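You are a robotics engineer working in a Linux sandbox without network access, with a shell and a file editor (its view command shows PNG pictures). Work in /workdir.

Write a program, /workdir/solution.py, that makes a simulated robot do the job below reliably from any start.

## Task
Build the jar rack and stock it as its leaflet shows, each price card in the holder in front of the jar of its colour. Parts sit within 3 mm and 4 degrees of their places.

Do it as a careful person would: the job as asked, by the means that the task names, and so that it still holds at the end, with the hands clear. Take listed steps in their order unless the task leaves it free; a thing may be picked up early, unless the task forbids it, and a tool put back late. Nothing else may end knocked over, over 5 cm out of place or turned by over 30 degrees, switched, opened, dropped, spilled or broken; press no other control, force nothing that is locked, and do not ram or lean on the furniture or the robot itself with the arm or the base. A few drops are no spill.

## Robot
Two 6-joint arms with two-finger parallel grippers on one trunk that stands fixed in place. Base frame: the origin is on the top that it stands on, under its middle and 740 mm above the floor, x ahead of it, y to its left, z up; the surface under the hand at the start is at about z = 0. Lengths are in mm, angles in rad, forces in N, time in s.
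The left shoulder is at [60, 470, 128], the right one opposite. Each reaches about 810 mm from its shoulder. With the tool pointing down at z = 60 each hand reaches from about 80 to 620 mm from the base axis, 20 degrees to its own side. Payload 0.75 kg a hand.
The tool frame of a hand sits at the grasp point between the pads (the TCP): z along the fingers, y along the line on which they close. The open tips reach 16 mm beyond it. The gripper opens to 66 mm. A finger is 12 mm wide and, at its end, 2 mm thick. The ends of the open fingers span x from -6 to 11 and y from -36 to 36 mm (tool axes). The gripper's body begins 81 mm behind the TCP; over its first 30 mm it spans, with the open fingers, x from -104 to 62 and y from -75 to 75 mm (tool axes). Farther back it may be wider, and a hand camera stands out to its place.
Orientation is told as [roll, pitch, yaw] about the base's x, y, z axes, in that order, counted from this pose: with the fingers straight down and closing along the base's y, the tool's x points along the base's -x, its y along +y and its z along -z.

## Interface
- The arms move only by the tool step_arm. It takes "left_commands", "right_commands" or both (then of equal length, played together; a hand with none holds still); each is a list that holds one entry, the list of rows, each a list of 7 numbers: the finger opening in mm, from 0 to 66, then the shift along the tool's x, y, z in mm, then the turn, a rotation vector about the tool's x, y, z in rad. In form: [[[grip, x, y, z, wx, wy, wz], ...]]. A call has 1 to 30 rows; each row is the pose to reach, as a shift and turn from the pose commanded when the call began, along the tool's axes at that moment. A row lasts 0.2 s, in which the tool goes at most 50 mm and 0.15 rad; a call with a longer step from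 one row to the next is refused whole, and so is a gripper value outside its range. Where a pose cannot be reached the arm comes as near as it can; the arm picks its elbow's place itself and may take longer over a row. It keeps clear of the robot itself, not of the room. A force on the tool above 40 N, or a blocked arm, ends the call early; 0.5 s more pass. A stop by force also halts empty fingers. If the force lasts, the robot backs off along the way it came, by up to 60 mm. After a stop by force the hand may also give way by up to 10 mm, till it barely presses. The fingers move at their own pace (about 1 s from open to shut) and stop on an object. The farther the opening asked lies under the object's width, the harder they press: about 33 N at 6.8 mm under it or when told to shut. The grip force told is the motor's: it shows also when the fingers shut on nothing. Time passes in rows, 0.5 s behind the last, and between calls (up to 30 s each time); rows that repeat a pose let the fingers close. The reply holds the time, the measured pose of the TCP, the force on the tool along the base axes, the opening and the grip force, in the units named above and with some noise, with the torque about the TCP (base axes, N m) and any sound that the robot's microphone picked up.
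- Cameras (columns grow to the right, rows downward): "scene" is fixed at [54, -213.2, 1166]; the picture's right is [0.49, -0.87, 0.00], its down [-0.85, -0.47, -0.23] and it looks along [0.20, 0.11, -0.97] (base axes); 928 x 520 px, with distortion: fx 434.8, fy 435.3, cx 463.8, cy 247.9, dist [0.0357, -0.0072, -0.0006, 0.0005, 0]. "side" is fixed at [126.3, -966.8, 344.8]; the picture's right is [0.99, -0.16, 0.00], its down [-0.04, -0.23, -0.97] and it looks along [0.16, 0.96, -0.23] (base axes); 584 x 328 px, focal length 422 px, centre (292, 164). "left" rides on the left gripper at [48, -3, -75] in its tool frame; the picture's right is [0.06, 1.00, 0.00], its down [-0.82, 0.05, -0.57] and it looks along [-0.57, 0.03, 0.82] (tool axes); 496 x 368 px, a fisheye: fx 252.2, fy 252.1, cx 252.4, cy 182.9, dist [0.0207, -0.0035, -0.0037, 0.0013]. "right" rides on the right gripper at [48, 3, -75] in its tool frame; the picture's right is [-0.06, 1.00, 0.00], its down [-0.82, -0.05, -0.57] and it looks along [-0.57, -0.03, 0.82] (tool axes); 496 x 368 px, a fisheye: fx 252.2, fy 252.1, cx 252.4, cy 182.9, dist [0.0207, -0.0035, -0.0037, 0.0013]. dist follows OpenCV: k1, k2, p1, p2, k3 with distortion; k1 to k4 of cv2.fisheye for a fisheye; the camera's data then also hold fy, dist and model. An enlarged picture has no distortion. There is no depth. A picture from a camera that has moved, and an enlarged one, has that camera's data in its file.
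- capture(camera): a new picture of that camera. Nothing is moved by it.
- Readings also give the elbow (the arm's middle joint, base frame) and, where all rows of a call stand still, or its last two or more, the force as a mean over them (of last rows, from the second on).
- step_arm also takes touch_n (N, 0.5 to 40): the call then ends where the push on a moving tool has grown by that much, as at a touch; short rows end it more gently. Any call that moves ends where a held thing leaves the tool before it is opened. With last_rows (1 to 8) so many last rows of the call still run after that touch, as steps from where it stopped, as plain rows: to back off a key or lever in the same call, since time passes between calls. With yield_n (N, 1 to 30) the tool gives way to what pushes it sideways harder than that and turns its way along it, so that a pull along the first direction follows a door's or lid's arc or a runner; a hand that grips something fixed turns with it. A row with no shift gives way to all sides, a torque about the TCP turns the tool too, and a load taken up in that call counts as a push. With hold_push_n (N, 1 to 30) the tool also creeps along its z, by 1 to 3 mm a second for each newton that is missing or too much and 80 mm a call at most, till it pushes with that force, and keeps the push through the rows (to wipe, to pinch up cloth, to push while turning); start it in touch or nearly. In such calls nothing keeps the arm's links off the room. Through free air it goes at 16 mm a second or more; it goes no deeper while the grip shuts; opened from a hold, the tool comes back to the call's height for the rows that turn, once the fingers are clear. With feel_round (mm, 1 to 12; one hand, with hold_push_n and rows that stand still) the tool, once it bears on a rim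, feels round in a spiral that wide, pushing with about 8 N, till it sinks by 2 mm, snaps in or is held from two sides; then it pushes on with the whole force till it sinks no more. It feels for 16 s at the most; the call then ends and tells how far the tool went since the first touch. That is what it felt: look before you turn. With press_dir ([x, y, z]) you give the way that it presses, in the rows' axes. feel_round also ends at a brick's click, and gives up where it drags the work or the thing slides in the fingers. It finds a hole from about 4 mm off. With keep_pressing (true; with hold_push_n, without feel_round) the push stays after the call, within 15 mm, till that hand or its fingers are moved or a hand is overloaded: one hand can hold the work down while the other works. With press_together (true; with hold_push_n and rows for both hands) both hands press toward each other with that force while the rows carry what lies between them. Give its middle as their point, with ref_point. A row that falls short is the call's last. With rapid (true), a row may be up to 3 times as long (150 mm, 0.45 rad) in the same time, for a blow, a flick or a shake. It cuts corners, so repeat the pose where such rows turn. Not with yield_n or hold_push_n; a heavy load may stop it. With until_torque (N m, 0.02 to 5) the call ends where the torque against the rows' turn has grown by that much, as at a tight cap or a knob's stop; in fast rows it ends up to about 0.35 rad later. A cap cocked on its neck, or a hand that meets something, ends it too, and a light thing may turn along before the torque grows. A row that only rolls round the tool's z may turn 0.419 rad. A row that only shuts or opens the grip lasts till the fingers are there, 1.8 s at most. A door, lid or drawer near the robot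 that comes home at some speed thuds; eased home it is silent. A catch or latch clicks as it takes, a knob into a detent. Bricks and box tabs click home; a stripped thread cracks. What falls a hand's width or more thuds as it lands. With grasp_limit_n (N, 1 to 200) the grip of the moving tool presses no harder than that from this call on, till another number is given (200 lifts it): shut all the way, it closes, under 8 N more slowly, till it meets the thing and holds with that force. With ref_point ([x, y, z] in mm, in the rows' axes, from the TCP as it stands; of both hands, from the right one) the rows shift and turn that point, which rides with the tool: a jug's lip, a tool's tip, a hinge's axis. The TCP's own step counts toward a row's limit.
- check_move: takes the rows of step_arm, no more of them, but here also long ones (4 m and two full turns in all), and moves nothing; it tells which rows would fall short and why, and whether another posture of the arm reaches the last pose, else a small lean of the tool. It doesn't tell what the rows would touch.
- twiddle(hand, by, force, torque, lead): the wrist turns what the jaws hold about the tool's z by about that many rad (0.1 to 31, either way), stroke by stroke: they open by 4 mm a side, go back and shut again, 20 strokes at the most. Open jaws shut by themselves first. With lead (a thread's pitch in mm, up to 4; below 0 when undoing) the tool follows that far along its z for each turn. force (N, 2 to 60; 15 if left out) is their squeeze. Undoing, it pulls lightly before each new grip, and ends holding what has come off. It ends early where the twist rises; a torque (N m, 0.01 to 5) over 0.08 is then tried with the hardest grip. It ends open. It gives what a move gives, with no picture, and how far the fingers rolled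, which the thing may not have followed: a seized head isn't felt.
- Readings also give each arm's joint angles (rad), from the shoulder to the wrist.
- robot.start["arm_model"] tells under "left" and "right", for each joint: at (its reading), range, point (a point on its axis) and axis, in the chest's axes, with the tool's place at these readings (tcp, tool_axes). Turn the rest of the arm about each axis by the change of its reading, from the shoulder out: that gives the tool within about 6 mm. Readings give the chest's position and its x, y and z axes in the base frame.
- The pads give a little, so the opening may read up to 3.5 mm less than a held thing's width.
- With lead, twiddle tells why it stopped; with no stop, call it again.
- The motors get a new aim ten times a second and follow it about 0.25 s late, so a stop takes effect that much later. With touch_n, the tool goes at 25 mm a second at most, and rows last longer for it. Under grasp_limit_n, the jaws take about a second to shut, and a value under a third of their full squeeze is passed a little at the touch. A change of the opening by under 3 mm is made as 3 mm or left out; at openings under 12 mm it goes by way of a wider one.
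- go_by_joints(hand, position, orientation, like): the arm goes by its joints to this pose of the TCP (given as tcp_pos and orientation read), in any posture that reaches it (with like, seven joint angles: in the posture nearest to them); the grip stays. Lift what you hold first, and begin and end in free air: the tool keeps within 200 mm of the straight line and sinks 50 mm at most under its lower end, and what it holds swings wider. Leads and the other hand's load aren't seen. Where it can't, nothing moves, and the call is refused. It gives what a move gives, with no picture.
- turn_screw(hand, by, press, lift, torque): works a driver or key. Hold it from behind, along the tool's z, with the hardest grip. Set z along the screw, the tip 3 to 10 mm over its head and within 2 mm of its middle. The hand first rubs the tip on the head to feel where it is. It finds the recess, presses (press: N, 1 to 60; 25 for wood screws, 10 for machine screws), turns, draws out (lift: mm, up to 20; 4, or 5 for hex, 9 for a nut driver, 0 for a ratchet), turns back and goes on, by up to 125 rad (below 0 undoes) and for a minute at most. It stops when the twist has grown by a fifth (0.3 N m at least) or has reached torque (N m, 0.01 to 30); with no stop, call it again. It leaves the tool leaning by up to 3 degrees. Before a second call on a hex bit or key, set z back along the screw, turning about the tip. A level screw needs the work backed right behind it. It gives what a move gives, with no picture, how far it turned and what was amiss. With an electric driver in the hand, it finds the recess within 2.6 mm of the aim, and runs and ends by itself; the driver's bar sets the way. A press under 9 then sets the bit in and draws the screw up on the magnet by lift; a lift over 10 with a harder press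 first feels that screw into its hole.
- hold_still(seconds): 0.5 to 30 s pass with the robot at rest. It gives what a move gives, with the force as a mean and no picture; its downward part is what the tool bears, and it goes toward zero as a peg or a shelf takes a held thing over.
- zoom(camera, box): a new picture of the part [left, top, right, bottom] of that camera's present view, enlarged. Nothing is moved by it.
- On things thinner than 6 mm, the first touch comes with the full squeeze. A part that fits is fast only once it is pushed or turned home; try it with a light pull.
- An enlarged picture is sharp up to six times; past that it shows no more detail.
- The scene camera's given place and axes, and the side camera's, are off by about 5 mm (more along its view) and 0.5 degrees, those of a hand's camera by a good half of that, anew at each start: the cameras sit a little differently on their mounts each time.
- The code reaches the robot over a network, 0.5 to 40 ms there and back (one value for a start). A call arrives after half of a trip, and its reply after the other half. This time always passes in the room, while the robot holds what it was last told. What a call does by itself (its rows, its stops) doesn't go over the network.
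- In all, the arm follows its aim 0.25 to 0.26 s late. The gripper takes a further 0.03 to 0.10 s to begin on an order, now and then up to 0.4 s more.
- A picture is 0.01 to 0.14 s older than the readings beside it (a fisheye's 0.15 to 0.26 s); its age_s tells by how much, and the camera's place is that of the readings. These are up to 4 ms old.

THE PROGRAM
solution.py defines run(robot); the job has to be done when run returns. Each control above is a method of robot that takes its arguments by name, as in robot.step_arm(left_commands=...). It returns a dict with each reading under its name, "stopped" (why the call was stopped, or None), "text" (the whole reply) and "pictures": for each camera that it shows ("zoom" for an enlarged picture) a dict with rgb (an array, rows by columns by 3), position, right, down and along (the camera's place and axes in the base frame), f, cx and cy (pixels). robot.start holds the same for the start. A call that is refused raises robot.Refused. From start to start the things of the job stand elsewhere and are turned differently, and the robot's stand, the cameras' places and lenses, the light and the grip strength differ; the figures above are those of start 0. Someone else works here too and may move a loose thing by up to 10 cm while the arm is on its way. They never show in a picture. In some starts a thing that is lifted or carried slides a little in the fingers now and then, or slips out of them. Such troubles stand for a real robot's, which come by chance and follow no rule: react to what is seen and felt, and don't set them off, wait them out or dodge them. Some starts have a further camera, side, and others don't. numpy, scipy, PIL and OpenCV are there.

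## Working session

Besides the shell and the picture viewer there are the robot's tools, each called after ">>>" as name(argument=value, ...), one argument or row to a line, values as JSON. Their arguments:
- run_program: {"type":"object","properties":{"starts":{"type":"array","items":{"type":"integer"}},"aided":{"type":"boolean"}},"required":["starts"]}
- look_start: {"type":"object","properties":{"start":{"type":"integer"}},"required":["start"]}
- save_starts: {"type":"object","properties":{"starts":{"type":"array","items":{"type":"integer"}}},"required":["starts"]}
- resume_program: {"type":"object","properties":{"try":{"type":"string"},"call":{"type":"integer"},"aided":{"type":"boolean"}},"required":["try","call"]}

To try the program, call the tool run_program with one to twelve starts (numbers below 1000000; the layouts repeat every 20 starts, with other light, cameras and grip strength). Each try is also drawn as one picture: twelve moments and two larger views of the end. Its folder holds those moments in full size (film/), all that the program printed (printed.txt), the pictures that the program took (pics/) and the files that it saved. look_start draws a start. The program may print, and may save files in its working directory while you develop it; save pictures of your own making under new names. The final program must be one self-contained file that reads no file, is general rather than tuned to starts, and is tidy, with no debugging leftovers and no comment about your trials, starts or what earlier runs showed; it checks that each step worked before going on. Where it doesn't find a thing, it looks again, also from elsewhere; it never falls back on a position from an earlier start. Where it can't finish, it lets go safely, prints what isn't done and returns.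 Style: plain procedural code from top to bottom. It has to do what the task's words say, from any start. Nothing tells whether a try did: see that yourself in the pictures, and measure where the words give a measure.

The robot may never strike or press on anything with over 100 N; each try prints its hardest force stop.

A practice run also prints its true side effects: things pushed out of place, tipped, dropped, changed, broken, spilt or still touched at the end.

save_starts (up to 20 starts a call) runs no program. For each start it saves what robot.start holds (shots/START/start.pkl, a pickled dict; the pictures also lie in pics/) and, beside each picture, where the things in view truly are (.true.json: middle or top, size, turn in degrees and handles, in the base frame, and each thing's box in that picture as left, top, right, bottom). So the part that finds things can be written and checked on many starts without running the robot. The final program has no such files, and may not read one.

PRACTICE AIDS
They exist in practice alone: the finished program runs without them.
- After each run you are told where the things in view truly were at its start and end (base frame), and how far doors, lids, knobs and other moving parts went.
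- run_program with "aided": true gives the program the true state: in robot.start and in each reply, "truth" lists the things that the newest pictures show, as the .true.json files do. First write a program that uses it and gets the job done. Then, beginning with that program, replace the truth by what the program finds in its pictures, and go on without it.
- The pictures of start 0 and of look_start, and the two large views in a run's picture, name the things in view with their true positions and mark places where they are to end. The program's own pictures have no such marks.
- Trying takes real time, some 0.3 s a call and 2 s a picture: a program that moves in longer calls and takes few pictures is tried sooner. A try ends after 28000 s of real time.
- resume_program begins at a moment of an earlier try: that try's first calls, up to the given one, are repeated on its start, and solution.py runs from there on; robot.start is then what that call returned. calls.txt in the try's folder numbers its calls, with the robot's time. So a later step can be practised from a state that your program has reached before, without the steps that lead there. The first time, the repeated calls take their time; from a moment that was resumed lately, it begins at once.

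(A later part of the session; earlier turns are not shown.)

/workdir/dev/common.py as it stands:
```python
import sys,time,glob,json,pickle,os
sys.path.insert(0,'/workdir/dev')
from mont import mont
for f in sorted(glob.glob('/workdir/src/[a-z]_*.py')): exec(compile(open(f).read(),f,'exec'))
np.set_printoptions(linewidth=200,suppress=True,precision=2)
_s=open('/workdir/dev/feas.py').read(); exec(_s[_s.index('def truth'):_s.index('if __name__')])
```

```bash
cd /workdir; ls; wc -l src/*; cat src/c_plan.py
```

```text
dev
pics
runs
shots
solution.py
src
start0
   374 src/a_core.py
   404 src/b_see.py
   309 src/c_plan.py
   154 src/d_move.py
   274 src/e_look.py
   478 src/f_job.py
   150 src/z_dev.py
  2143 total


# ---------------------------------------------------------------- keeping clear

def fixture(low, high, T=np.eye(4)):
    return dict(low=np.array([low]), high=np.array([high]), bounds=np.array([low, high])), T


# The camera's pole, the wall, the leaflet, the next workplace (just beyond this job's things) and the arms' feet.
NEIGHBOUR = flat(0, 385)
LEAFLET = fixture((0, -800, 0), (300, -60, 340), pose((538, 0, 0), turn((0, 0.48, 0))))
ROOM = [fixture((-60, -35, 0), (35, 35, 1200)), fixture((-60, -45, 0), (48, 45, 60)),
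        fixture((750, -1500, 0), (900, 1500, 1200)), LEAFLET,
        fixture((190, 0, 0), (750, 900, 130), NEIGHBOUR), fixture((530, 20, 0), (750, 900, 340), NEIGHBOUR)]
ROOM += [fixture((-200, y - half, 0), (65 + half, y + half, top)) for y in (-470, 470) for half, top in ((102, 96), (45, 175))]


def scenery(without=()):
    return ROOM + [(SHAPES[name], where(name)) for name in THINGS if name not in without]


def distance(middles, radii, bodies):
    """The least distance of each set of balls from the bodies, up to 40 mm."""
    least = np.full(len(middles), 40.)
    for S, T in bodies:
        local = (middles - T[:3, 3]) @ T[:3, :3]
        row, ball = np.nonzero(np.maximum(S['bounds'][0] - local, local - S['bounds'][1]).max(2) < radii + 40)
        if len(row):
            out = np.maximum(S['low'] - local[row, ball, None], local[row, ball, None] - S['high'])
            gaps = norm(out.clip(0), axis=2) + out.max(2).clip(None, 0)
            np.minimum.at(least, row, gaps.min(1) - radii[ball])
    return least


def apart(middles, radii, others, other_radii):
    gaps = cdist(middles.reshape(-1, 3), others) - other_radii
    return (gaps.min(1).reshape(len(middles), -1) - radii).min(1)


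def clearance(hand, Q, gap, bodies, load=np.zeros((0, 3)), other=None, floor=0):
    """How far the arm and its load keep from the bodies, the table, itself and the other arm."""
    middles, radii = arm_balls(links(hand, Q), gap, load)
    upper, arm = len(UPPER_BALLS), len(UPPER_BALLS) + len(FOREARM_BALLS)
    least = np.minimum(distance(middles[:, upper:], radii[upper:], bodies), (middles[..., 2] - radii).min(1) - floor)
    outer = np.r_[arm:len(radii)][radii[arm:] < 30]
    own = norm(middles[:, outer, None] - middles[:, None, :arm - 2], axis=3) - radii[outer, None] - radii[:arm - 2]
    least = np.minimum(least, own.min((1, 2)) + 5)
    if other is not None:
        near = other[1] > 6
        least = np.minimum(least, apart(middles, radii, other[0][near], other[1][near]) - 5)
    return least


def load_of(hand):
    name = held_by(hand)
    return apply(inv(where(hand)) @ where(name), SHAPES[name]['hull']) if name else np.zeros((0, 3))


def between(q0, q1, step):
    count = int(np.ceil(np.abs((q1 - q0) * [600, 550, 450, 260, 260, 150]).sum() / step)) + 1
    return np.linspace(q0, q1, count + 1)


EXITS = ((45, 0), (0, 45), (90, 0), (0, 100), (70, 70), (135, 0), (180, 0))


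def find_path(hand, goal):
    """Joint angles from here to the goal, well clear of everything (two growing trees)."""
    start, gap, load = ARMS[hand]['q'], ARMS[hand]['gap'], load_of(hand)
    bodies, other = scenery([held_by(hand)]), present_balls(OTHER[hand])
    ends = np.array([start, goal])
    end_room = clearance(hand, ends, gap, bodies, load, other, 45) - 1.5
    end_points = apply(links(hand, ends)[:, 5], np.vstack([np.eye(3) * 100, -UP * 200]))

    def free(q0, q1):
        Q = between(q0, q1, 22)
        points = apply(links(hand, Q)[:, 5], np.vstack([np.eye(3) * 100, -UP * 200]))
        away = norm(points[:, None] - end_points, axis=3).max(2)
        need = np.minimum(26, (end_room + 0.2 * away).min(1))
        return all((clearance(hand, Q[k], gap, bodies, load, other, 45) > need[k]).all()
                   for k in (np.s_[2::5], np.arange(len(Q)) % 5 != 2) if len(Q[k]))

    trees = [[(start, [start])], [(goal, [goal])]]
    path = [start, goal] if free(start, goal) else None
    for attempt in range(900):
        if path:
            break
        tree, far = trees[attempt % 2], trees[1 - attempt % 2]
        if attempt < 2 * len(EXITS):
            up, back = EXITS[attempt // 2]
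            aim = solve(hand, shifted(links(hand, tree[0][0])[0, 5] @ pose((0, 0, -back)), UP * up))[0][0]
        else:
            aim = start + (goal - start) * RANDOM.random() + RANDOM.normal([0, -0.3, -0.1, 0, 0, 0], 0.45)
        aim = aim.clip(LOW + 0.2, HIGH - 0.1)
        q, way = min(tree, key=lambda node: norm(node[0] - aim))
        stride = 1 if attempt < 2 * len(EXITS) else np.exp(RANDOM.uniform(-2.2, 0))
        aim = q + (aim - q) * min(1, stride / (norm(aim - q) + 1e-9))
        if free(q, aim):
            tree.append((aim, way + [aim]))
            for q, rest in sorted(far, key=lambda node: norm(node[0] - aim))[:2]:
                if not path and free(aim, q):
                    path = (way + [aim] + rest[::-1])[::1 - 2 * (attempt % 2)]
    if not path:
        return None
    short = [0]
    while short[-1] < len(path) - 1:
        short.append(next(j for j in range(len(path) - 1, short[-1], -1)
                          if j == short[-1] + 1 or free(path[short[-1]], path[j])))
    return [path[i] for i in short]


# ---------------------------------------------------------------- choosing grips

def make_grips(name):
    """Poses of the hand on a part, with a cost for each that grows with its lean and its offset."""
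    x, y = np.eye(3)[:2]
    spots = {'panel': [((0, 20, 70), x, 0), ((0, 5, 66), x, 0.2), ((0, 38, 72), x, 0.3), ((0, 62, 72), x, 0.8),
                       ((0, 64, 110), x, 1.2), ((0, 64, 150), x, 1.6)],
             'shelf': [((s, 0, z), y, abs(s) / 24 + cost) for s in (0, -PITCH, PITCH) for z, cost in ((12, -2), (15, 0))],
             'sign': [((s, 0, 38), y, abs(s) / 40) for s in (0, -25, 25, -50, 50, -80, 80, -105, 105)],
             'card': [((s, 0, z), y, (s / 15) ** 2 + cost) for s in (0, -12, 12, -18, 18) for z, cost in ((25, 0), (34, 0.7), (38, 2.3))],
             'jar': [((0, 0, z), turn(UP * a) @ x, cost) for a in np.arange(12) * 15 * DEG for z, cost in ((36, 0), (49, 1.5))]}[kind(name)]
    leans = {'panel': 75, 'shelf': 45, 'sign': 60, 'card': 53, 'jar': 53}[kind(name)]
    grips, costs = [], []
    for (spot, closing, cost), lean, flip in itertools.product(spots, np.arange(-10, 11) * 7.5, (1, -1)):
        along = turn(closing * lean * DEG) @ -UP
        grip = pose(spot - 7 * along, np.c_[np.cross(closing * flip, along), closing * flip, along])
        if abs(lean) <= leans and distance(apply(grip, PALM[:, :3])[None], PALM[:, 3], [(SHAPES[name], np.eye(4))])[0] > 7:
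            grips.append(grip)
            costs.append(cost + (lean / 35) ** 2)
    return np.array(grips), np.array(costs)


def make_fallen_grips(name):
    """Poses of the hand on a part that lies on its side or upside down, with their costs."""
    x, y = np.eye(3)[:2]
    spots, sides = {'panel': ([(0, 64, z) for z in (112, 130, 150)], [(y, x), (y, -x)]),
                    'shelf': ([(s, 0, 6) for s in (-36, 36, 0, -PITCH, PITCH)], [(y, UP)]),
                    'sign': ([(s, 0, 27.5) for s in (0, -30, 30, -60, 60, -88, 88)], [(UP, y), (UP, -y)]),
                    'card': ([(s, 0, 17) for s in (-14, 14, 0)], [(UP, y), (UP, -y)]),
                    'jar': ([(0, 0, 22), (0, 0, 14)], spin(2, np.arange(24) * 15 * DEG)[:, :2, :3])}[kind(name)]
    depths, leans = ([13], (-15, 0, 15)) if kind(name) == 'jar' else ((8, 3, 0.3), range(-40, 41, 10))
    grips, costs = [], []
    for i, (closing, inward), depth, lean, flip in itertools.product(range(len(spots)), sides, depths, leans, (1, -1)):
        along = turn(closing * lean * DEG) @ inward
        grips.append(pose(spots[i] + (depth - 16) * along, np.c_[np.cross(closing * flip, along), closing * flip, along]))
        costs.append(0.7 * i + 3 - depth / 3 + (lean / 14) ** 2)
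    return np.array(grips), np.array(costs)


def style(name, hold):
    """How a part is gripped: in the usual way, or as it has come to lie after a fall."""
    usual = -hold[2, 2] > 0.42 if kind(name) in STANDS_ALONE else abs(hold[int(kind(name) != 'panel'), 1]) > 0.7
    return kind(name) if usual else 'fallen ' + kind(name)


GRIPS = {how + kind(name): make(name) for how, make in (('', make_grips), ('fallen ', make_fallen_grips))
         for name in ('panel 1', 'shelf 1', 'sign', 'red card', 'red jar')}
BACK_OFF = pose((0, 0, -45))
RETREAT = np.array([np.eye(4), pose((0, 0, -20)), BACK_OFF])
RELAY_COST = 5
STANDS_ALONE = ('shelf', 'jar')
SHUNNED = {hand: [] for hand in SIDE}  # joint angles at which the present step has met with a setback


def way_cost(hand, gap, ways, bodies, least=-1):
    """The cost of ways (candidates by steps by hand poses): infinite where blocked or out of reach."""
    Q, ok = solve(hand, ways)
    Q, ok = Q.reshape(*ways.shape[:2], 6), ok.reshape(ways.shape[:2]).all(1)
    cost = np.full(len(ways), np.inf)
    if ok.any():
        room = clearance(hand, Q[ok].reshape(-1, 6), gap, bodies, floor=1.5)
        room = room.reshape(ok.sum(), -1).min(1)
        limit = np.minimum(Q[ok] - LOW, HIGH - Q[ok]).min((1, 2))
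        cost[ok] = 4 * np.exp(-room / 4) + 3 * np.exp(-limit / 0.07) + 3 * np.exp((LOW[2] - Q[ok, :, 2].min(1)) / 0.2)
        cost[ok] += sum(8 * np.exp(-norm(Q[ok] - q, axis=2).min(1) / 0.3) for q in SHUNNED[hand])
        cost[ok] += np.where((room > least) & (np.ptp(Q[ok], axis=1).max(1) < 1), 0, np.inf)
    return cost


def take_cost(hand, name, T, grips):
    """The cost of taking a part that stands at T with each of the grips."""
    at, lift = T @ grips, UP * LIFT[kind(name)]
    ways = np.stack([at @ BACK_OFF, at @ pose((0, 0, -20)), at, shifted(at, lift / 2), shifted(at, lift)], 1)
    k = style(name, grips[0])
    return way_cost(hand, OPENING[k], ways, scenery([name]), -1 if k == kind(name) else -2.5)


def stations(name, seat):
    """A part's poses on its way into a seat: brought there, hovering, and where it is let go."""
    k = kind(name)
    return np.array([seat @ pose(shift) for shift in (ENTRY[k], UP * (RIMS[k][0] + 5), UP * max(0, LAST_AIM[k]))])


def turned_seats(name, seat):
    return [seat @ flat(0, 0, 0, a) for a in (np.arange(24) * 15 * DEG if kind(name) == 'jar' else [0])]


def seat_cost(hand, name, seat, grips, least=-1):
    """The cost of seating a part with each of the grips, and the best turn of the seat for each."""
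    seats = np.array(turned_seats(name, seat))
    at = seats[None, :, None] @ stations(name, np.eye(4)) @ grips[:, None, None]
    ways = np.concatenate([at, at[:, :, 2:] @ BACK_OFF], 2).reshape(-1, 4, 4, 4)
    _, first, same = np.unique(ways[:, 2].round(1).reshape(-1, 16) + 0., axis=0, return_index=True, return_inverse=True)
    cost = way_cost(hand, OPENING[kind(name)], ways[first], scenery([name]), least)[same].reshape(len(grips), -1)
    return cost.min(1) + (0 if style(name, grips[0]) == kind(name) else np.inf), seats[cost.argmin(1)]


def grips_fit(name, first, second):
    """Whether two hands can hold a part at once, and each back off from it."""
    for one, two in ((first, second), (second, first)):
        a, b = (hand_balls(OPENING[style(name, grip)]) for grip in (one, two))
        if apart(apply(one @ RETREAT, a[:, :3]), a[:, 3], apply(two, b[:, :3]), b[:, 3]).min() < 6:
            return False
    return True


def random_poses(count, low, high, tilt):
    T = spin(2, RANDOM.uniform(0, 2 * np.pi, count))
    return shifted(T @ spin(0, RANDOM.normal(0, tilt, count)) @ spin(1, RANDOM.normal(0, tilt, count)),
                   RANDOM.uniform(low, high, (count, 3)))


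def arms_fit(angles, gaps):
    """Whether each arm's way keeps clear of the other arm at its start, truly and as the motors tell."""
    for hand, (frames, least) in itertools.product(SIDE, ((links, 0), (chain, 10))):
        (way, radii), (other, _) = (arm_balls(frames(arm, angles[arm]), gaps[arm]) for arm in (hand, OTHER[hand]))
        k = radii > least
        room = apart(way[:, k], radii[k], other[0, k], radii[k])
        if room.min() < 5 + 0.7 * least or room[-1] < 25:
            return False
    return True


def meeting(name, giver, given, taken):
    """A pose in the air where one hand can pass a part to the other, and each can leave; or None."""
    holds, bodies = {giver: given, OTHER[giver]: taken}, scenery([name])
    gaps = {hand: OPENING[style(name, hold)] for hand, hold in holds.items()}
    count, tilt = (2000, 0.35) if style(name, given) == kind(name) else (8000, 1.3)
    T = random_poses(count, (170, -130, 170), (460, 130, 340), tilt) @ pose(-(given + taken)[:3, 3] / 2)
    angles, cost = {}, 0.37 * (1 - T[:, 2, 2]) / tilt ** 2
    for hand, hold in holds.items():
        Q, ok = solve(hand, T[:, None] @ hold @ np.r_[RETREAT, [pose((0, 0, -100))]])
        angles[hand] = Q = Q.reshape(-1, 4, 6)
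        cost += np.where(ok.reshape(-1, 4).all(1), np.exp(-np.minimum(Q - LOW, HIGH - Q) / 0.2).sum((1, 2)) / 2, np.inf)
    for i in np.argsort(cost)[:min(40, np.isfinite(cost).sum())]:
        Q, part = {hand: angles[hand][i] for hand in SIDE}, [(SHAPES[name], T[i])]
        if (apply(T[i], SHAPES[name]['hull'])[:, 2].min() > 70
                and distance(apply(T[i:i + 1], SHAPES[name]['hull']), np.zeros(len(SHAPES[name]['hull'])), bodies)[0] > 30
                and all(clearance(hand, Q[hand], gaps[hand], bodies, floor=45).min() > 25 for hand in SIDE)
                and all(clearance(hand, Q[hand][-1], gaps[hand], part)[0] > 15 for hand in SIDE) and arms_fit(Q, gaps)):
            return T[i]
    return None


def plan_pass(name, giver, givens, give_cost, seat):
    """The cheapest pair of grips, and a meeting pose, for passing a part on: so that the other hand
    can seat it, or else so that it can pass it back."""
    grips, cost = GRIPS[kind(name)]
    for onward in (seat_cost(OTHER[giver], name, seat, grips)[0], 25):
        total, tried = give_cost[:, None] + cost + onward, 0
        for point, least in (((0, 0, 7, 1), 20), ((0, 0, -90, 1), 115)):
            total[cdist(givens @ point, grips @ point) < least] = np.inf
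        for flat_index in np.argsort(total, axis=None)[:min(2000, np.isfinite(total).sum())]:
            i, j = np.unravel_index(flat_index, total.shape)
            if tried < 20 and grips_fit(name, givens[i], grips[j]):
                tried += 1
                T = meeting(name, giver, givens[i], grips[j])
                if T is not None:
                    return total[i, j], givens[i], grips[j], T
    return np.inf, None, None, None


def plan_rest(name, hand, grip, seat=None):
    """A free place on the table for a held part; with a seat, one from which it can be brought there."""
    grips, cost = GRIPS[kind(name)]
    bodies, hull = scenery([name]), SHAPES[name]['hull']
    spots = random_poses(4000, (110, -420, 0), (540, 420, 0), 0)
    spots = spots[solve(hand, spots @ pose(ENTRY[kind(name)]) @ grip)[1]]
    spots = spots[distance(apply(spots, hull), np.zeros(len(hull)), bodies) > 28][:500]
    at = spots[:, None] @ stations(name, np.eye(4)) @ grip
    total = way_cost(hand, OPENING[kind(name)], np.concatenate([at, at[:, 2:] @ BACK_OFF], 1), bodies)
    if seat is not None:
        onward = {server: cost + seat_cost(server, name, seat, grips)[0] for server in SIDE}
        server = min(SIDE, key=lambda server: onward[server].min())
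        best = np.argsort(onward[server])[:60]
        order = np.argsort(total + norm(spots[:, :3, 3] - shoulder(server), axis=1) / 60)
        total[order[30:]] = np.inf
        for i in order[:30]:
            total[i] += (onward[server][best] + take_cost(server, name, spots[i], grips[best])).min()
    return spots[total.argmin()] if np.isfinite(total).any() else None


def plan_take(name, T, seat, grips, cost):
    """The hand and grip to take a part with: straight to its seat if that is easy, else by a relay."""
    taking = {hand: cost + take_cost(hand, name, T, grips) for hand in SIDE}
    options = []
    for hand in SIDE:
        if np.isfinite(taking[hand]).any():
            total = taking[hand] + seat_cost(hand, name, seat, grips)[0]
            options.append((total.min(), hand, grips[total.argmin()]))
    if options and min(option[0] for option in options) > RELAY_COST:
        for _, hand, _ in list(options):
            if style(name, grips[0]) in STANDS_ALONE:
                options.append((taking[hand].min() + RELAY_COST + 2, hand, grips[taking[hand].argmin()]))
            else:
                total, grip, _, _ = plan_pass(name, hand, grips, taking[hand], seat)
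                options.append((total + RELAY_COST, hand, grip))
    return min(options, key=lambda option: option[0], default=(np.inf, None, None))
```

```bash
cd /workdir; cat src/f_job.py
```

```text
# ---------------------------------------------------------------- taking and seating

GRIPPED = np.array([0.004, 0.02, 0.004, 1.5, 0.6, 1.5])
CREEPING = np.array([0.003, 0.008, 0.003, 0.5, 0.1, 0.5])
SLIDING = np.array([0.005, 0.06, 0.005, 2.5, 0.3, 2.5])


def sweep(hand, poses):
    """The balls of an arm at each of the poses, as one set."""
    middles, radii = arm_balls(links(hand, solve(hand, poses)[0]), ARMS[hand]['gap'], load_of(hand))
    return middles.reshape(-1, 3), np.tile(np.maximum(radii, 7), len(middles))


def make_way(robot, hand, poses):
    """Parks the other hand if it is near where this one has to go."""
    other, (middles, radii) = OTHER[hand], sweep(hand, poses)
    if not held_by(other) and apart(middles[None], radii, *present_balls(other))[0] < 30:
        park(robot, other)


def approach(robot, hand, poses):
    make_way(robot, hand, poses)
    try:
        travel(robot, hand, poses[0])
    except NoWay:
        if held_by(OTHER[hand]):
            raise
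        park(robot, OTHER[hand])
        travel(robot, hand, poses[0])


def clamp(hand, name, hold):
    """Makes a part ride on the hand, lined up with the pads that have shut on it."""
    if THINGS[name]['parent'] not in SIDE:
        TAKEN_FROM[name] = THINGS[name]['parent'], inv(where(THINGS[name]['parent'])) @ where(name)
    local = inv(where(hand)) @ where(name)
    if kind(name) == 'jar':
        across = np.cross(local[:3, 2], np.cross([0, 1, 0], local[:3, 2]))
    else:
        across = local[:3, :3] @ hold[:3, 1]
    local = nudge(np.r_[np.cross(across * np.sign(across[1]), [0, 1, 0]), 0, 0, 0]) @ local
    local[1, 3] = 0 if kind(name) == 'jar' else inv(hold)[1, 3]
    looser = {'shelf': [8, 1, 1, 1, 1, 1], 'jar': [3, 0.6, 1, 1, 1, 1], 'panel': 1, 'sign': 1, 'card': 1}
    put(name, hand, local, GRIPPED * looser.get(style(name, hold), [8, 3, 2, 1, 1, 1]))


def stance(name):
    """Where a part is to be gripped: as it stands, but upright for a card that leans in its holder."""
    thing = THINGS[name]
    return where(thing['parent']) @ thing['local'] if thing['parent'] in ROWS and kind(name) == 'card' else where(name)


def close_on(robot, hand, name, hold):
    """Brings the open hand round a part, checking twice that it is still there, and shuts it."""
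    k = ARMS[hand]['style'] = style(name, hold)
    least = 0.6 if k == 'shelf' and THINGS[name]['parent'] is None else 0.4  # moved endwise, it still meets its long edges
    grip(robot, hand, OPENING[k])
    approach(robot, hand, stance(name) @ hold @ np.array([BACK_OFF, np.eye(4)]))
    for back, share in ((45, 1), (22, 0.3)):
        glide(robot, hand, stance(name) @ hold @ pose((0, 0, -back)), 2, 2)
        unsettle(name, share)
        share, count = agreement(inspect(robot, name, hand, 1.0), [name])
        if share < least and count > 3:
            raise Setback('the %s is not where it was' % name)
    glide(robot, hand, stance(name) @ hold @ pose((0, 0, -5)), 1.5, 2, 5)
    glide(robot, hand, stance(name) @ hold, 0.7 if kind(name) == 'card' else 1.0, 3, 3)
    if k != kind(name) and kind(name) not in STANDS_ALONE:
        glide(robot, hand, stance(name) @ hold @ pose((0, 0, 3.5)), 0, 1, 3, 0)
    log('at grip', name, turn_of(inv(where(name) @ hold) @ where(hand)) / DEG, (inv(where(name) @ hold) @ where(hand))[:3, 3])  # dev
    grip(robot, hand, 0, grasp_limit_n=4 if k == 'fallen card' else 200)
    log('gap %.1f' % ARMS[hand]['gap'])  # dev
    if not -4 < ARMS[hand]['gap'] - WIDTH[k] < 2.5:
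        gap = ARMS[hand]['gap']
        let_go(robot, hand)
        raise Setback('the fingers shut to %.0f mm on the %s' % (gap, name))
    clamp(hand, name, hold)


def let_go(robot, hand):
    grip(robot, hand, max(ARMS[hand]['opening'], OPENING[ARMS[hand]['style']]))
    start = where(hand)
    for back in (20, 45):
        glide(robot, hand, start @ pose((0, 0, -back)), step=6)


def check_load(hand, name, drift=CREEPING):
    """Checks by the fingers that a part is still held, and allows for it to have crept in them."""
    if ARMS[hand]['gap'] < WIDTH[ARMS[hand]['style']] - 4:
        drop(hand)
    loosen(name, drift)


def lift(robot, hand, name):
    start = where(hand)
    for height in (20, LIFT[kind(name)]):
        glide(robot, hand, shifted(start, UP * height), step=3 + height / 8)
    check_load(hand, name)


def release(robot, hand, name, parent, local):
    k = kind(name)
    put(name, parent, local, SEATED[k] if parent else ON_TABLE * [1, 1, k != 'jar', 0.5, 0.5, 1])
    let_go(robot, hand)


def pass_on(robot, giver, name, seat):
    """Passes a part from hand to hand in the air."""
    given, taker = inv(where(name)) @ where(giver), OTHER[giver]
    total, _, taken, T = plan_pass(name, giver, given[None], np.zeros(1), seat)
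    if not np.isfinite(total):
        raise Setback('no way to pass the %s to the other hand' % name)
    approach(robot, giver, (T @ given)[None])
    check_load(giver, name, SLIDING)
    inspect(robot, name, giver, 0.8, taker)
    close_on(robot, taker, name, taken)
    let_go(robot, giver)
    check_load(taker, name)


def rock(robot, hand, target, pivot):
    """Rocks a part that has caught in a funnel, pressing on it lightly."""
    changes = [np.r_[0, 0, 0.012 * np.sin(1.5 * a), 1.6 * np.cos(a), 1.6 * np.sin(a), 0] for a in np.arange(16) * np.pi / 4]
    steer(robot, hand, solve(hand, [nudge(change, pivot) @ target for change in changes] + [target])[0], 0)


def lower(robot, hand, name, seat):
    """Lowers a hovering part into its seat. Where it catches, it is rocked, then lifted and tried
    a little to the side. Returns whether it has gone home."""
    goal, k, aside = seat @ inv(where(name)) @ where(hand), kind(name), np.zeros(3)

    def height():
        return (where(hand) - goal)[2, 3]

    for rim, aim in zip(RIMS[k], [below + 2 for below in RIMS[k][1:]] + [LAST_AIM[k]]):
        home = max(aim, 0) + (3 if aim == LAST_AIM[k] and k in ('card', 'jar') else 5)
        for attempt in range(6):
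            if attempt:
                angle = attempt * (2.4 if k in ('panel', 'card', 'jar') else np.pi)
                aside = seat[:3, :3] @ [np.cos(angle), np.sin(angle), 0] * (0.5 + 0.25 * attempt)
                glide(robot, hand, shifted(where(hand), UP * (rim + 5 - height())), step=4, learning=0)
            glide(robot, hand, shifted(goal, aside + UP * (rim + 3)), 0.6, 5 if rim == RIMS[k][0] else 2, 4)
            log('  hover %.1f' % height(), (inv(seat) @ where(name))[:2, 3])  # dev
            before = np.inf
            while max(aim, 0) + 1.2 < height() < before - 2:
                before = height()
                glide(robot, hand, shifted(goal, aside + UP * max(aim, before - 9)), step=3, learning=0)
                log('  sink %.1f' % height(), (inv(seat) @ where(name))[:2, 3])  # dev
                if max(home, before - 2) < height() < rim - 1.2:
                    rock(robot, hand, shifted(goal, aside + UP * max(aim, before - 12)), seat[:3, 3])
                    log('  sink r%.1f' % height(), (inv(seat) @ where(name))[:2, 3])  # dev
            if height() < max(rim - 5, home):
                break
        if height() > home:
            return False
    steer(robot, hand, [ARMS[hand]['q']], 0)
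    return True


def set_down(robot, hand, name, parent, local):
    """Carries a held part to a place on the base or the table, lowers it there and lets go."""

    def hand_stations():
        return stations(name, where(parent) @ local) @ inv(where(name)) @ where(hand)

    approach(robot, hand, hand_stations())
    for station in (0, 1):
        glide(robot, hand, hand_stations()[station], 2, 2, 6)
        check_load(hand, name, (SLIDING, CREEPING)[station])
        if parent:
            unsettle(parent, 1 if station == 0 else 0.2)
        way = hand_stations()
        seen = inspect(robot, name, parent, (1.2, 0.5)[station], OTHER[hand], sweep(hand, np.r_[way, way[2:] @ BACK_OFF]))
        if agreement(seen, [name])[0] < 0.35:
            raise Setback('the %s is not where it should be in the hand' % name)
        if parent and agreement(seen, family(parent))[0] < 0.35:
            raise Setback('the %s is not where it was' % parent)
        if not np.isfinite(way_cost(hand, OPENING[kind(name)], hand_stations()[None], scenery([name]), -4.5)[0]):
            raise Setback('the %s cannot be set down as it is held' % name)
    home = lower(robot, hand, name, where(parent) @ local)
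    if parent:
        unsettle(parent)
    if not home:
        glide(robot, hand, hand_stations()[0], 3, 2, 5)
        raise Setback('the %s does not go into its place' % name)
    release(robot, hand, name, parent, local)


def misfit(robot, name):
    """Measures how far a part is off its seat: its middle (a jar's lid) in mm, and its turn in degrees."""
    support, k = SEATS[name][0], kind(name)
    put(name, support, THINGS[name]['local'], SEATED[k] + np.array([0.015, 0.015, 0, 0.2, 0.2, 2]) * (0.25 if k == 'jar' else 1))
    helper = min(SIDE, key=lambda hand: norm((where(hand) - where(name))[:3, 3]))
    share, count = agreement(inspect(robot, name, support, 0.5 if k == 'card' else 0.9, helper), [name])
    log('seated', name, share, count, STATE[AT[name]][:3] / DEG, STATE[AT[name]][3:])  # dev
    if share < 0.4:
        raise Setback('the %s is not to be seen in its place' % name)
    error = nudge(STATE[AT[name]])
    middle = THINGS[name]['local'][:3, :3] @ SHAPES[name]['bounds'].mean(0) * (1.9 if k == 'jar' else 1)
    return norm(apply(error, middle[None]) - middle), norm(turn_of(error)) / DEG


def sits(robot, name, degrees=2.9):
    """Whether a part is seen to sit in its place, with a margin."""
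    if THINGS[name]['parent'] != SEATS[name][0]:
        return False
    off, turned = misfit(robot, name)
    if off > 2.5 or turned > degrees:
        return False
    put(name, SEATS[name][0], THINGS[name]['local'], SEATED[kind(name)])
    return True


def take(robot, name):
    """Shuts the hand that suits best on a part, and returns that hand."""
    support, local = SEATS[name]
    for k in (k for k in GRIPS if kind(name) in k):
        cost, hand, hold = plan_take(name, stance(name), where(support) @ local, *GRIPS[k])
        log('plan', name, cost, hand, hold if hold is None else hold[:3, 3])  # dev
        if np.isfinite(cost):
            close_on(robot, hand, name, hold)
            return hand
    LOST.add(name)
    raise Setback('the %s is out of reach' % name)


def deliver(robot, name):
    """Brings a part from wherever it is to its seat, till it is seen to sit there."""
    support, local = SEATS[name]
    for degrees in (2, 2, 2, 2.3, 2.6, 3, 3, 3):
        if name in LOST:
            raise Setback('the %s is not to be seen' % name)
        if sits(robot, name, degrees if name in CARDS else 3):
            return
        seat, hand = where(support) @ local, THINGS[name]['parent']
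        if hand not in SIDE:
            only_leans = hand == support and kind(name) == 'card' and norm((where(name) - seat)[:3, 3]) < 2
            hand = take(robot, name)
            if only_leans:
                release(robot, hand, name, support, local)
                continue
            lift(robot, hand, name)
        hold = inv(where(name)) @ where(hand)
        cost, turned = seat_cost(hand, name, seat, hold[None], -3.5)
        if np.isfinite(cost[0]):
            set_down(robot, hand, name, support, inv(where(support)) @ turned[0])
            continue
        spot = plan_rest(name, hand, hold, seat) if style(name, hold) in STANDS_ALONE else None
        if spot is not None:
            set_down(robot, hand, name, None, spot)
            continue
        pass_on(robot, hand, name, seat)
        if style(name, hold) == 'fallen shelf':  # its front can only be told from above
            set_aside(robot, name)
            LOST.update(survey(robot, [name]))
    raise Setback('the %s does not come to sit in its place' % name)


def set_aside(robot, name):
    """Puts a jar or a shelf on a free place of the table."""
    hand = THINGS[name]['parent']
    if hand is None:
        return
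    if hand not in SIDE:
        hand = take(robot, name)
        lift(robot, hand, name)
    spot = plan_rest(name, hand, inv(where(name)) @ where(hand))
    if spot is None:
        raise Setback('there is no room to put the %s down' % name)
    set_down(robot, hand, name, None, spot)


def lay_down(robot, name):
    """Lets go of a held part on a free place of the table, as flat as the hand can lay it."""
    hand = THINGS[name]['parent']
    if hand not in SIDE:
        return
    load, bodies = load_of(hand), scenery([name])
    poses = random_poses(3000, (110, -420, 0), (540, 420, 0), 0.5) @ pose(R=HAND_DOWN)
    poses = shifted(poses, UP * (2 - apply(poses, load)[..., 2:].min(1)))
    poses = poses[solve(hand, poses)[1] & (distance(apply(poses, load), np.zeros(len(load)), bodies) > 35)][:300]
    ways = np.stack([shifted(poses, UP * 60), poses, poses @ BACK_OFF], 1)
    cost = way_cost(hand, OPENING[ARMS[hand]['style']], ways, bodies) + apply(poses, load)[..., 2].mean(1) / 4
    if not np.isfinite(cost).any():
        raise Setback('there is no room to lay the %s down' % name)
    approach(robot, hand, ways[cost.argmin()])
    glide(robot, hand, poses[cost.argmin()], 2, 2, 4)
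    put(name, None, where(name), ASTRAY)
    let_go(robot, hand)


def is_there(robot, name):
    """Whether the scene camera finds nothing against the place where a thing is held to stand."""
    unsettle(name)
    share, count = agreement([look_at(robot, 'scene', name)], family(name))
    return share > 0.35 or count < 8


def review(robot, *names):
    """Checks with the scene camera that the things on the table are in their places, the named
    ones closely, and finds again those that have been moved."""
    shares = absorb(snap(robot, 'scene'))
    on_table = [name for name in THINGS if THINGS[name]['parent'] is None and (name not in LOST or name not in SEATS)]
    seen = {name: agreement([shares], family(name)) for name in on_table}
    moved = [name for name in on_table if (name in names or seen[name][0] < 0.3 < 0.15 * seen[name][1]) and not is_there(robot, name)]
    fallen = [name for name in moved if THINGS[name]['local'][2, 2] < 1]
    log('moved', moved) if moved else None  # dev
    LOST.update(fallen, survey(robot, [name for name in moved if name not in fallen]))


PLAIN = {'shelf': (range(-100, 101, 4), range(-16, 17, 8), [4]), 'sign': (np.r_[-136:-108, 108:136], [0], (48, 51)),
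         'card': (range(-20, 21), [0], (4, 7, 10))}


def shades(view, T, points):
    """The colours that the view shows at some points of a thing, as logarithms."""
    return np.log(cv2.remap(view['image'], np.float32(project(view, apply(T, points)))[None], None, cv2.INTER_LINEAR)[0] + 10)


def twins(views, name, last):
    """Of the poses in which a part has much the same outline, those that agree with its face: only a
    shelf's underside is plain, and the others have a plain spot that is free of notches and print."""
    T, bounds = where(name), SHAPES[name]['bounds']
    middle = UP * SHELF_TOP / 2 if kind(name) == 'shelf' else bounds.mean(0)
    poses = [T] + [T @ nudge(np.r_[np.pi * axis, 0, 0, 0], middle) for axis in np.eye(3) if kind(name) in PLAIN]
    spot, foot = np.array(list(itertools.product(*PLAIN.get(kind(name), [[0]] * 3)))), bounds * [1, 0, 0]
    if kind(name) == 'shelf':
        plain = np.percentile([np.abs(np.diff(shades(view, T, spot).mean(1))) for view in views], 75) < 0.025
        log('plain', plain, '%.3f' % np.percentile([np.abs(np.diff(shades(view, T, spot).mean(1))) for view in views], 75))  # dev
        return [T for T in poses if plain != (T[:3, 2] @ (views[-1]['T'] - T)[:3, 3] > 0)]
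    costs = [1000 * shades(views[0], T, spot).std(0).mean() + 0.3 * norm(apply(T, foot) - apply(last, foot)) - 30 * T[2, 2] for T in poses]
    log('twins', np.round(costs))  # dev
    return [poses[np.argmin(costs)]]


def find_again(robot, name, widely):
    """Looks for a part that may lie anyhow, with the scene camera and a hand's: round its last place,
    or widely wherever its colour shows."""
    last, reach = where(name), 80 + np.ptp(SHAPES[name]['bounds'], axis=0).max() / 2
    near, around = hull_of(name).mean(0) * [1, 1, 0] + UP * 25, reach * corners((-1, -1, 0), (1, 1, 0.5))
    if widely:
        view = snap(robot, 'scene')
        patch = stain(view, name, near)
        near = sight_line(view, patch[0], near) if patch else near
    views = [snap(robot, 'scene', near + around)]
    hand = min(SIDE, key=lambda hand: norm(near - shoulder(hand)))
    Q = viewpoints(hand, near, 130 + reach, 200 + reach, 1500)
    if len(Q):
        sights = (links(hand, Q)[:, 5] @ CAMERAS[hand]['mount'])[:, :3, 3] - near
        sights /= norm(sights, axis=1)[:, None]
        overhead = views[0]['T'][:3, 3] - near
        grip(robot, hand, 66)
        facing = np.abs(sights @ last[:3, np.ptp(SHAPES[name]['bounds'], axis=0).argmin()]).clip(0, 0.6)
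        cost = np.abs(sights @ overhead / norm(overhead) - 0.8) - sights[:, 2] - facing
        travel(robot, hand, links(hand, Q[cost.argmin()])[0, 5])
        views.insert(0, snap(robot, hand, near + around))
    guesses = [(None, last, 2 * ASTRAY)]
    for parent, local in (SEATS[name], TAKEN_FROM.get(name, SEATS[name])):
        guesses += [(None, where(parent) @ local, 2 * ASTRAY)] + [(parent, local, 1.5 * np.array(SEATED[kind(name)]))] * bool(parent)
    put(name, None, flat(0, 0, -500), ASTRAY)
    absorb(views[0])
    stains = [(view, patch) for view in views for patch in [stain(view, name, near)] if patch]
    trace_stains(views, stains, name, near, guesses)  # dev
    poses, spread = free_poses(*zip(*stains), name, near) if stains else [], ASTRAY
    if poses and kind(name) == 'jar':  # only its lid has edges, which takes closer views
        (x, y, z), axis = poses[0][:3] @ [0, 0, 30, 1], poses[0][:3, 2]
        views = [snap(robot, view['camera'], corners((x - 50, y - 50, z - 50), (x + 50, y + 50, z + 50))) for view in views]
        if z < 38:
            lying = flat(x, y, 20.3, np.arctan2(axis[1], axis[0])) @ spin(1, [np.pi / 2, -np.pi / 2]) @ pose(-30 * UP)
            poses, spread = [flat(x, y), *lying], ON_TABLE * [3, 3, 4, 1, 1, 2]
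        trace_stains(views, stains, name, near, guesses)  # dev
    if try_guesses(views, name, guesses + [(None, T, spread) for T in poses], 0.35 if kind(name) == 'jar' else 0.45):
        if THINGS[name]['parent'] is None:
            try_guesses(views, name, [(None, T, THINGS[name]['sigma']) for T in twins(views, name, last)], 0)
        if agreement(inspect(robot, name, None, 1.5, hand), [name])[0] > 0.5:
            return True
    put(name, None, last, ASTRAY)
    return False


def recover(robot, name, attempt):
    """Brings the hands clear after a setback, and looks where things are now."""
    for hand in SIDE:
        if not held_by(hand) and clearance(hand, ARMS[hand]['q'], ARMS[hand]['gap'], scenery())[0] < 12:
            let_go(robot, hand)
    if THINGS[name]['parent'] not in SIDE:
        for hand in SIDE:
            park(robot, hand)
    review(robot, carrier(name), 'base')
    parent = THINGS[name]['parent']
    if parent in SIDE:
        if attempt > 2 and agreement(inspect(robot, name, parent, 1, OTHER[parent]), [name])[0] < 0.15:
            drop(parent)
    elif (name in LOST or parent or attempt > 1) and len(family(name)) == 1 and name in SEATS:
        LOST.add(name)
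        if (find_again(robot, name, False) or find_again(robot, name, True)
                or kind(name) in STANDS_ALONE and attempt > 1 and not survey(robot, [name])):
            LOST.remove(name)
        log('found', name, name not in LOST, THINGS[name]['parent'], where(name)[:3, 3], np.arccos(where(name)[2, 2].clip(-1, 1)) / DEG)  # dev


def persist(robot, step, name):
    """Does a step on a part, and tries anew after each setback."""
    SHUNNED.update({hand: [] for hand in SIDE})
    for attempt in range(8):
        try:
            if attempt:
                recover(robot, name, attempt)
            return step(robot, name)
        except (Setback, robot.Refused) as setback:
            for hand in SIDE:
                SHUNNED[hand].append(ARMS[hand]['q'])
            log('SETBACK', setback, traceback.extract_tb(setback.__traceback__)[-2].name)  # dev
            print('Setback: %s.' % setback)
    raise Setback('the %s cannot be put in its place' % name)


def get_ready(robot):
    """Finds the things of the job, and learns the errors of the arms and the cameras."""
    begin(robot.start)
    rise(robot)
    missing = survey(robot, ['panel stand', 'card stand', 'sign stand', 'base', *ROWS, *JARS])
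    if missing:
        raise Setback('not found: ' + ', '.join(missing))
    unpin()
    for hand in SIDE:
        calibrate(robot, hand)
    persist(robot, read_cards, 'card stand')


def build(robot):
    """Seats the parts in the leaflet's order. The cards are checked again before and after the jars."""
    frame = [name for name in SEATS if name not in CARDS + JARS]
    for step, name in enumerate(frame + CARDS + CARDS + JARS):
        if step < DEV.get('step', 0) or kind(name) in SKIP: continue  # dev
        checkpoint(robot, step)  # dev
        if THINGS[name]['parent'] != SEATS[name][0]:
            persist(robot, review, carrier(name))
        persist(robot, deliver, name)
    checkpoint(robot, 99)  # dev
    for _ in range(4):
        amiss = [name for name in ['sign'] + JARS + CARDS if not persist(robot, sits, name)]
        if not amiss:
            return
        for name in amiss:
            if name in CARDS:
                persist(robot, set_aside, name.replace('card', 'jar'))
                persist(robot, deliver, name)
            persist(robot, deliver, name.replace('card', 'jar'))
    raise Setback('the %s does not stay in its place' % amiss[0])


def stand_clear(robot):
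    """Sets down whatever a hand still holds, and parks the hands."""
    for hand in SIDE:
        if held_by(hand):
            persist(robot, set_aside if ARMS[hand]['style'] in STANDS_ALONE else lay_down, held_by(hand))
    for hand in SIDE:
        if clearance(hand, ARMS[hand]['q'], ARMS[hand]['gap'], scenery())[0] < 12:
            let_go(robot, hand)
        park(robot, hand)


def run(robot):
    try:
        if not resume(robot):  # dev
            get_ready(robot)
        build(robot)
        print('The rack is built and stocked.')
    except (Setback, robot.Refused) as setback:
        log('GIVE UP', setback)  # dev
        undone = [name for name, seat in SEATS.items() if THINGS.get(name, {}).get('parent') != seat[0]]
        print('Giving up: %s. Not in place: %s.' % (setback, ', '.join(undone) or 'nothing else'))
    try:
        stand_clear(robot)
    except (Setback, robot.Refused) as setback:
        print('The hands could not be brought clear: %s.' % setback)
```

```bash
cd /workdir; ls runs | tail -15; ls runs/035_start60 | head -80; grep -n -B12 -A3 "no way" runs/035_start60/printed.txt | grep -v " pic " | cut -c1-200 | head -80
```

```text
034_start2
034_start6
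034_start8
035_start60
035_start62
035_start63
035_start65
035_start67
035_start68
035_start69
035_start71
035_start73
035_start74
035_start76
035_start77
calls.txt
ck0060.pkl
ck0099.pkl
ck0142.pkl
ck0176.pkl
ck0214.pkl
ck0288.pkl
ck0359.pkl
ck0426.pkl
ck0495.pkl
ck0560.pkl
ck0623.pkl
ck0690.pkl
ck0692.pkl
ck0698.pkl
ck0702.pkl
ck0706.pkl
ck0710.pkl
ck0714.pkl
ck0780.pkl
ck0841.pkl
ck0905.pkl
ck0966.pkl
ck1043.pkl
ck1122.pkl
end.pkl
film
film.png
log.txt
pics
printed.txt
s001.pkl
s002.pkl
s003.pkl
s004.pkl
s005.pkl
s006.pkl
s007.pkl
s008.pkl
s009.pkl
s010.pkl
s011.pkl
s012.pkl
s013.pkl
s014.pkl
s015.pkl
s016.pkl
s017.pkl
s018.pkl
s019.pkl
s020.pkl
s021.pkl
s022.pkl
s023.pkl
s024.pkl
s025.pkl
s026.pkl
s027.pkl
s028.pkl
s029.pkl
s030.pkl
s031.pkl
s032.pkl
s033.pkl
s034.pkl
s035.pkl
s036.pkl
s037.pkl
s038.pkl
s039.pkl
s040.pkl
s041.pkl
s042.pkl
s043.pkl
s044.pkl
s045.pkl
s046.pkl
s047.pkl
s048.pkl
s049.pkl
1:Setback: no way to pass the green jar to the other hand.
2:Setback: no way to pass the green jar to the other hand.
3:Setback: no way to pass the green jar to the other hand.
4:Setback: no way to pass the green jar to the other hand.
5-The rack is built and stocked.
```

```bash
cd /workdir; grep -v " pic " runs/035_start60/log.txt | grep -n -B14 -A6 "SETBACK" | cut -c1-170 | head -90; cat dev/rp.py; sed -n 1,150p src/z_dev.py | grep -n "def \|s%03d" 
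```

```text
322-1019 1804 gap 39.6
323-1028 1831 inspect yellow jar [0.8, 44.0] [0.4 0.5 0.2]
324-1031 1836 inspect yellow jar [0.8, 39.6] [0.3 0.4 0.2]
325-1034 1838   hover 9.1 [-0.3  0.5]
326-1035 1840   sink 1.7 [ 0.2 -0.3]
327-1036 1841   sink -0.2 [ 0.2 -0.5]
328-1042 1848 inspect yellow jar [0.9, 63.2] [0.3 0.3 0.2]
329-1042 1848 seated yellow jar 0.89 63.20 [-2.  -0.4  0. ] [-0.2 -1.7 -0.6]
330-1043 1849 CHECKPOINT
331-1044 1851 plan green jar 7.01 right [ 0.  0. 43.]
332-1050 1857 inspect green jar [0.8, 49.2] [0.6 0.3 0.5]
333-1053 1859 inspect green jar [0.8, 40.4] [0.6 0.3 0.4]
334-1055 1861 at grip green jar [ 0.1 -0.1 -0.1] [-0.6 -0.3 -1.3]
335-1056 1862 gap 39.6
336:1058 1868 SETBACK no way to pass the green jar to the other hand deliver
337:1060 1877 SETBACK no way to pass the green jar to the other hand deliver
338:1062 1889 SETBACK no way to pass the green jar to the other hand deliver
339-1066 1898 inspect green jar [0.8, 24.6] [0.8 0.5 0.4]
340:1066 1902 SETBACK no way to pass the green jar to the other hand deliver
341-1070 1910 inspect green jar [0.8, 21.6] [0.7 0.4 0.4]
342-1074 1925 inspect green jar [0.8, 30.2] [1.5 1.5 0.6]
343-1078 1929 inspect green jar [0.7, 26.6] [1.6 1.5 0.6]
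344-1081 1932   hover 10.1 [ 0.1 -0. ]
345-1082 1934   sink 2.1 [ 0.3 -0.2]
346-1083 1935   sink -0.0 [0.5 0.8]
from common import *
def log(*a): print(*a)
def trace(*a): pass
def dump(*a): pass
def load_pic(run,i):
    f=glob.glob(f'/workdir/runs/{run}/pics/%03d_*.png'%i)[0]; p=json.load(open(f[:-3]+'json')) if os.path.exists(f[:-3]+'json') else {}
    return p,cv2.imread(f)[:,:,::-1]
def load_state(f):
    a=pickle.load(open('/workdir/runs/'+f,'rb')); STATE[:],COVARIANCE[:]=a[:2]
    for d,s in zip((THINGS,ARMS,CAMERAS),a[2:5]): d.clear(); d.update(s)
    return a
def overlay(view,z=1,crop=False):
    im=view['image'][:,:,::-1]; im=np.ascontiguousarray(np.clip(im*(240/max(120,np.percentile(im,99.5))),0,255).astype('uint8'))
    im=cv2.resize(im,None,fx=z,fy=z,interpolation=cv2.INTER_CUBIC)
    if 'edges' in view:
        U=(view['edges']['uv']+.5)*z-.5
        for u,m in zip(U,view['met']): cv2.circle(im,np.round(u).astype(int).tolist(),1,(0,255,0) if m>0.3 else (0,0,255),-1)
        if crop and len(U):
            a=(U.min(0)-25).clip(0).astype(int); b=(U.max(0)+25).astype(int); im=im[a[1]:b[1],a[0]:b[0]]
    return im
_PF={}
def pic_files(run):
    if run not in _PF:
        calls=[int(l.split()[0]) for l in open(f'/workdir/runs/{run}/calls.txt') if l.split() and l.split()[-1] in('zoom','capture')]
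        fs=[f for f in sorted(glob.glob(f'/workdir/runs/{run}/pics/*.png'),key=lambda f:int(os.path.basename(f).split('_')[0])) if not os.path.basename(f).startswith('000')]
        assert len(calls)==len(fs),(len(calls),len(fs))
        _PF[run]=dict(zip(calls,fs))
    return _PF[run]
def pic_log(run):
    return [(int(l.split()[3]),l.split()[4],float(l.split()[5][1:]),l) for l in open(f'/workdir/runs/{run}/log.txt') if l.split()[2:3]==['pic']]
def get_view(run,n,camera):
    a=load_state(f'{run}/s%03d.pkl'%n); f=pic_files(run)[a[6]]
    p=json.load(open(f[:-3]+'json')); p['rgb']=cv2.imread(f)[:,:,::-1]
    return make_view(camera,p)
9:def log(*a):
14:def trace(view, shares):
27:def trace_stains(views, stains, name, near, guesses):
31:def trace_fit(view, name):
37:def dump(names):
38:    pickle.dump((STATE, np.float32(COVARIANCE), THINGS, ARMS, CAMERAS, names, DEV['calls']), open('s%03d.pkl' % (DEV['n'] + 1), 'wb'))
41:def trace_steer(hand, Q, aims, sense=None):
48:def trace_move(hand, reply, count):
56:    def __init__(self, robot):
59:    def __getattr__(self, key):
60:        def call(**kw):
71:def checkpoint(robot, step):
80:def resume(robot):
95:def check_load(hand, name, drift=CREEPING):
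121:def build(robot):
135:def run(robot):
```

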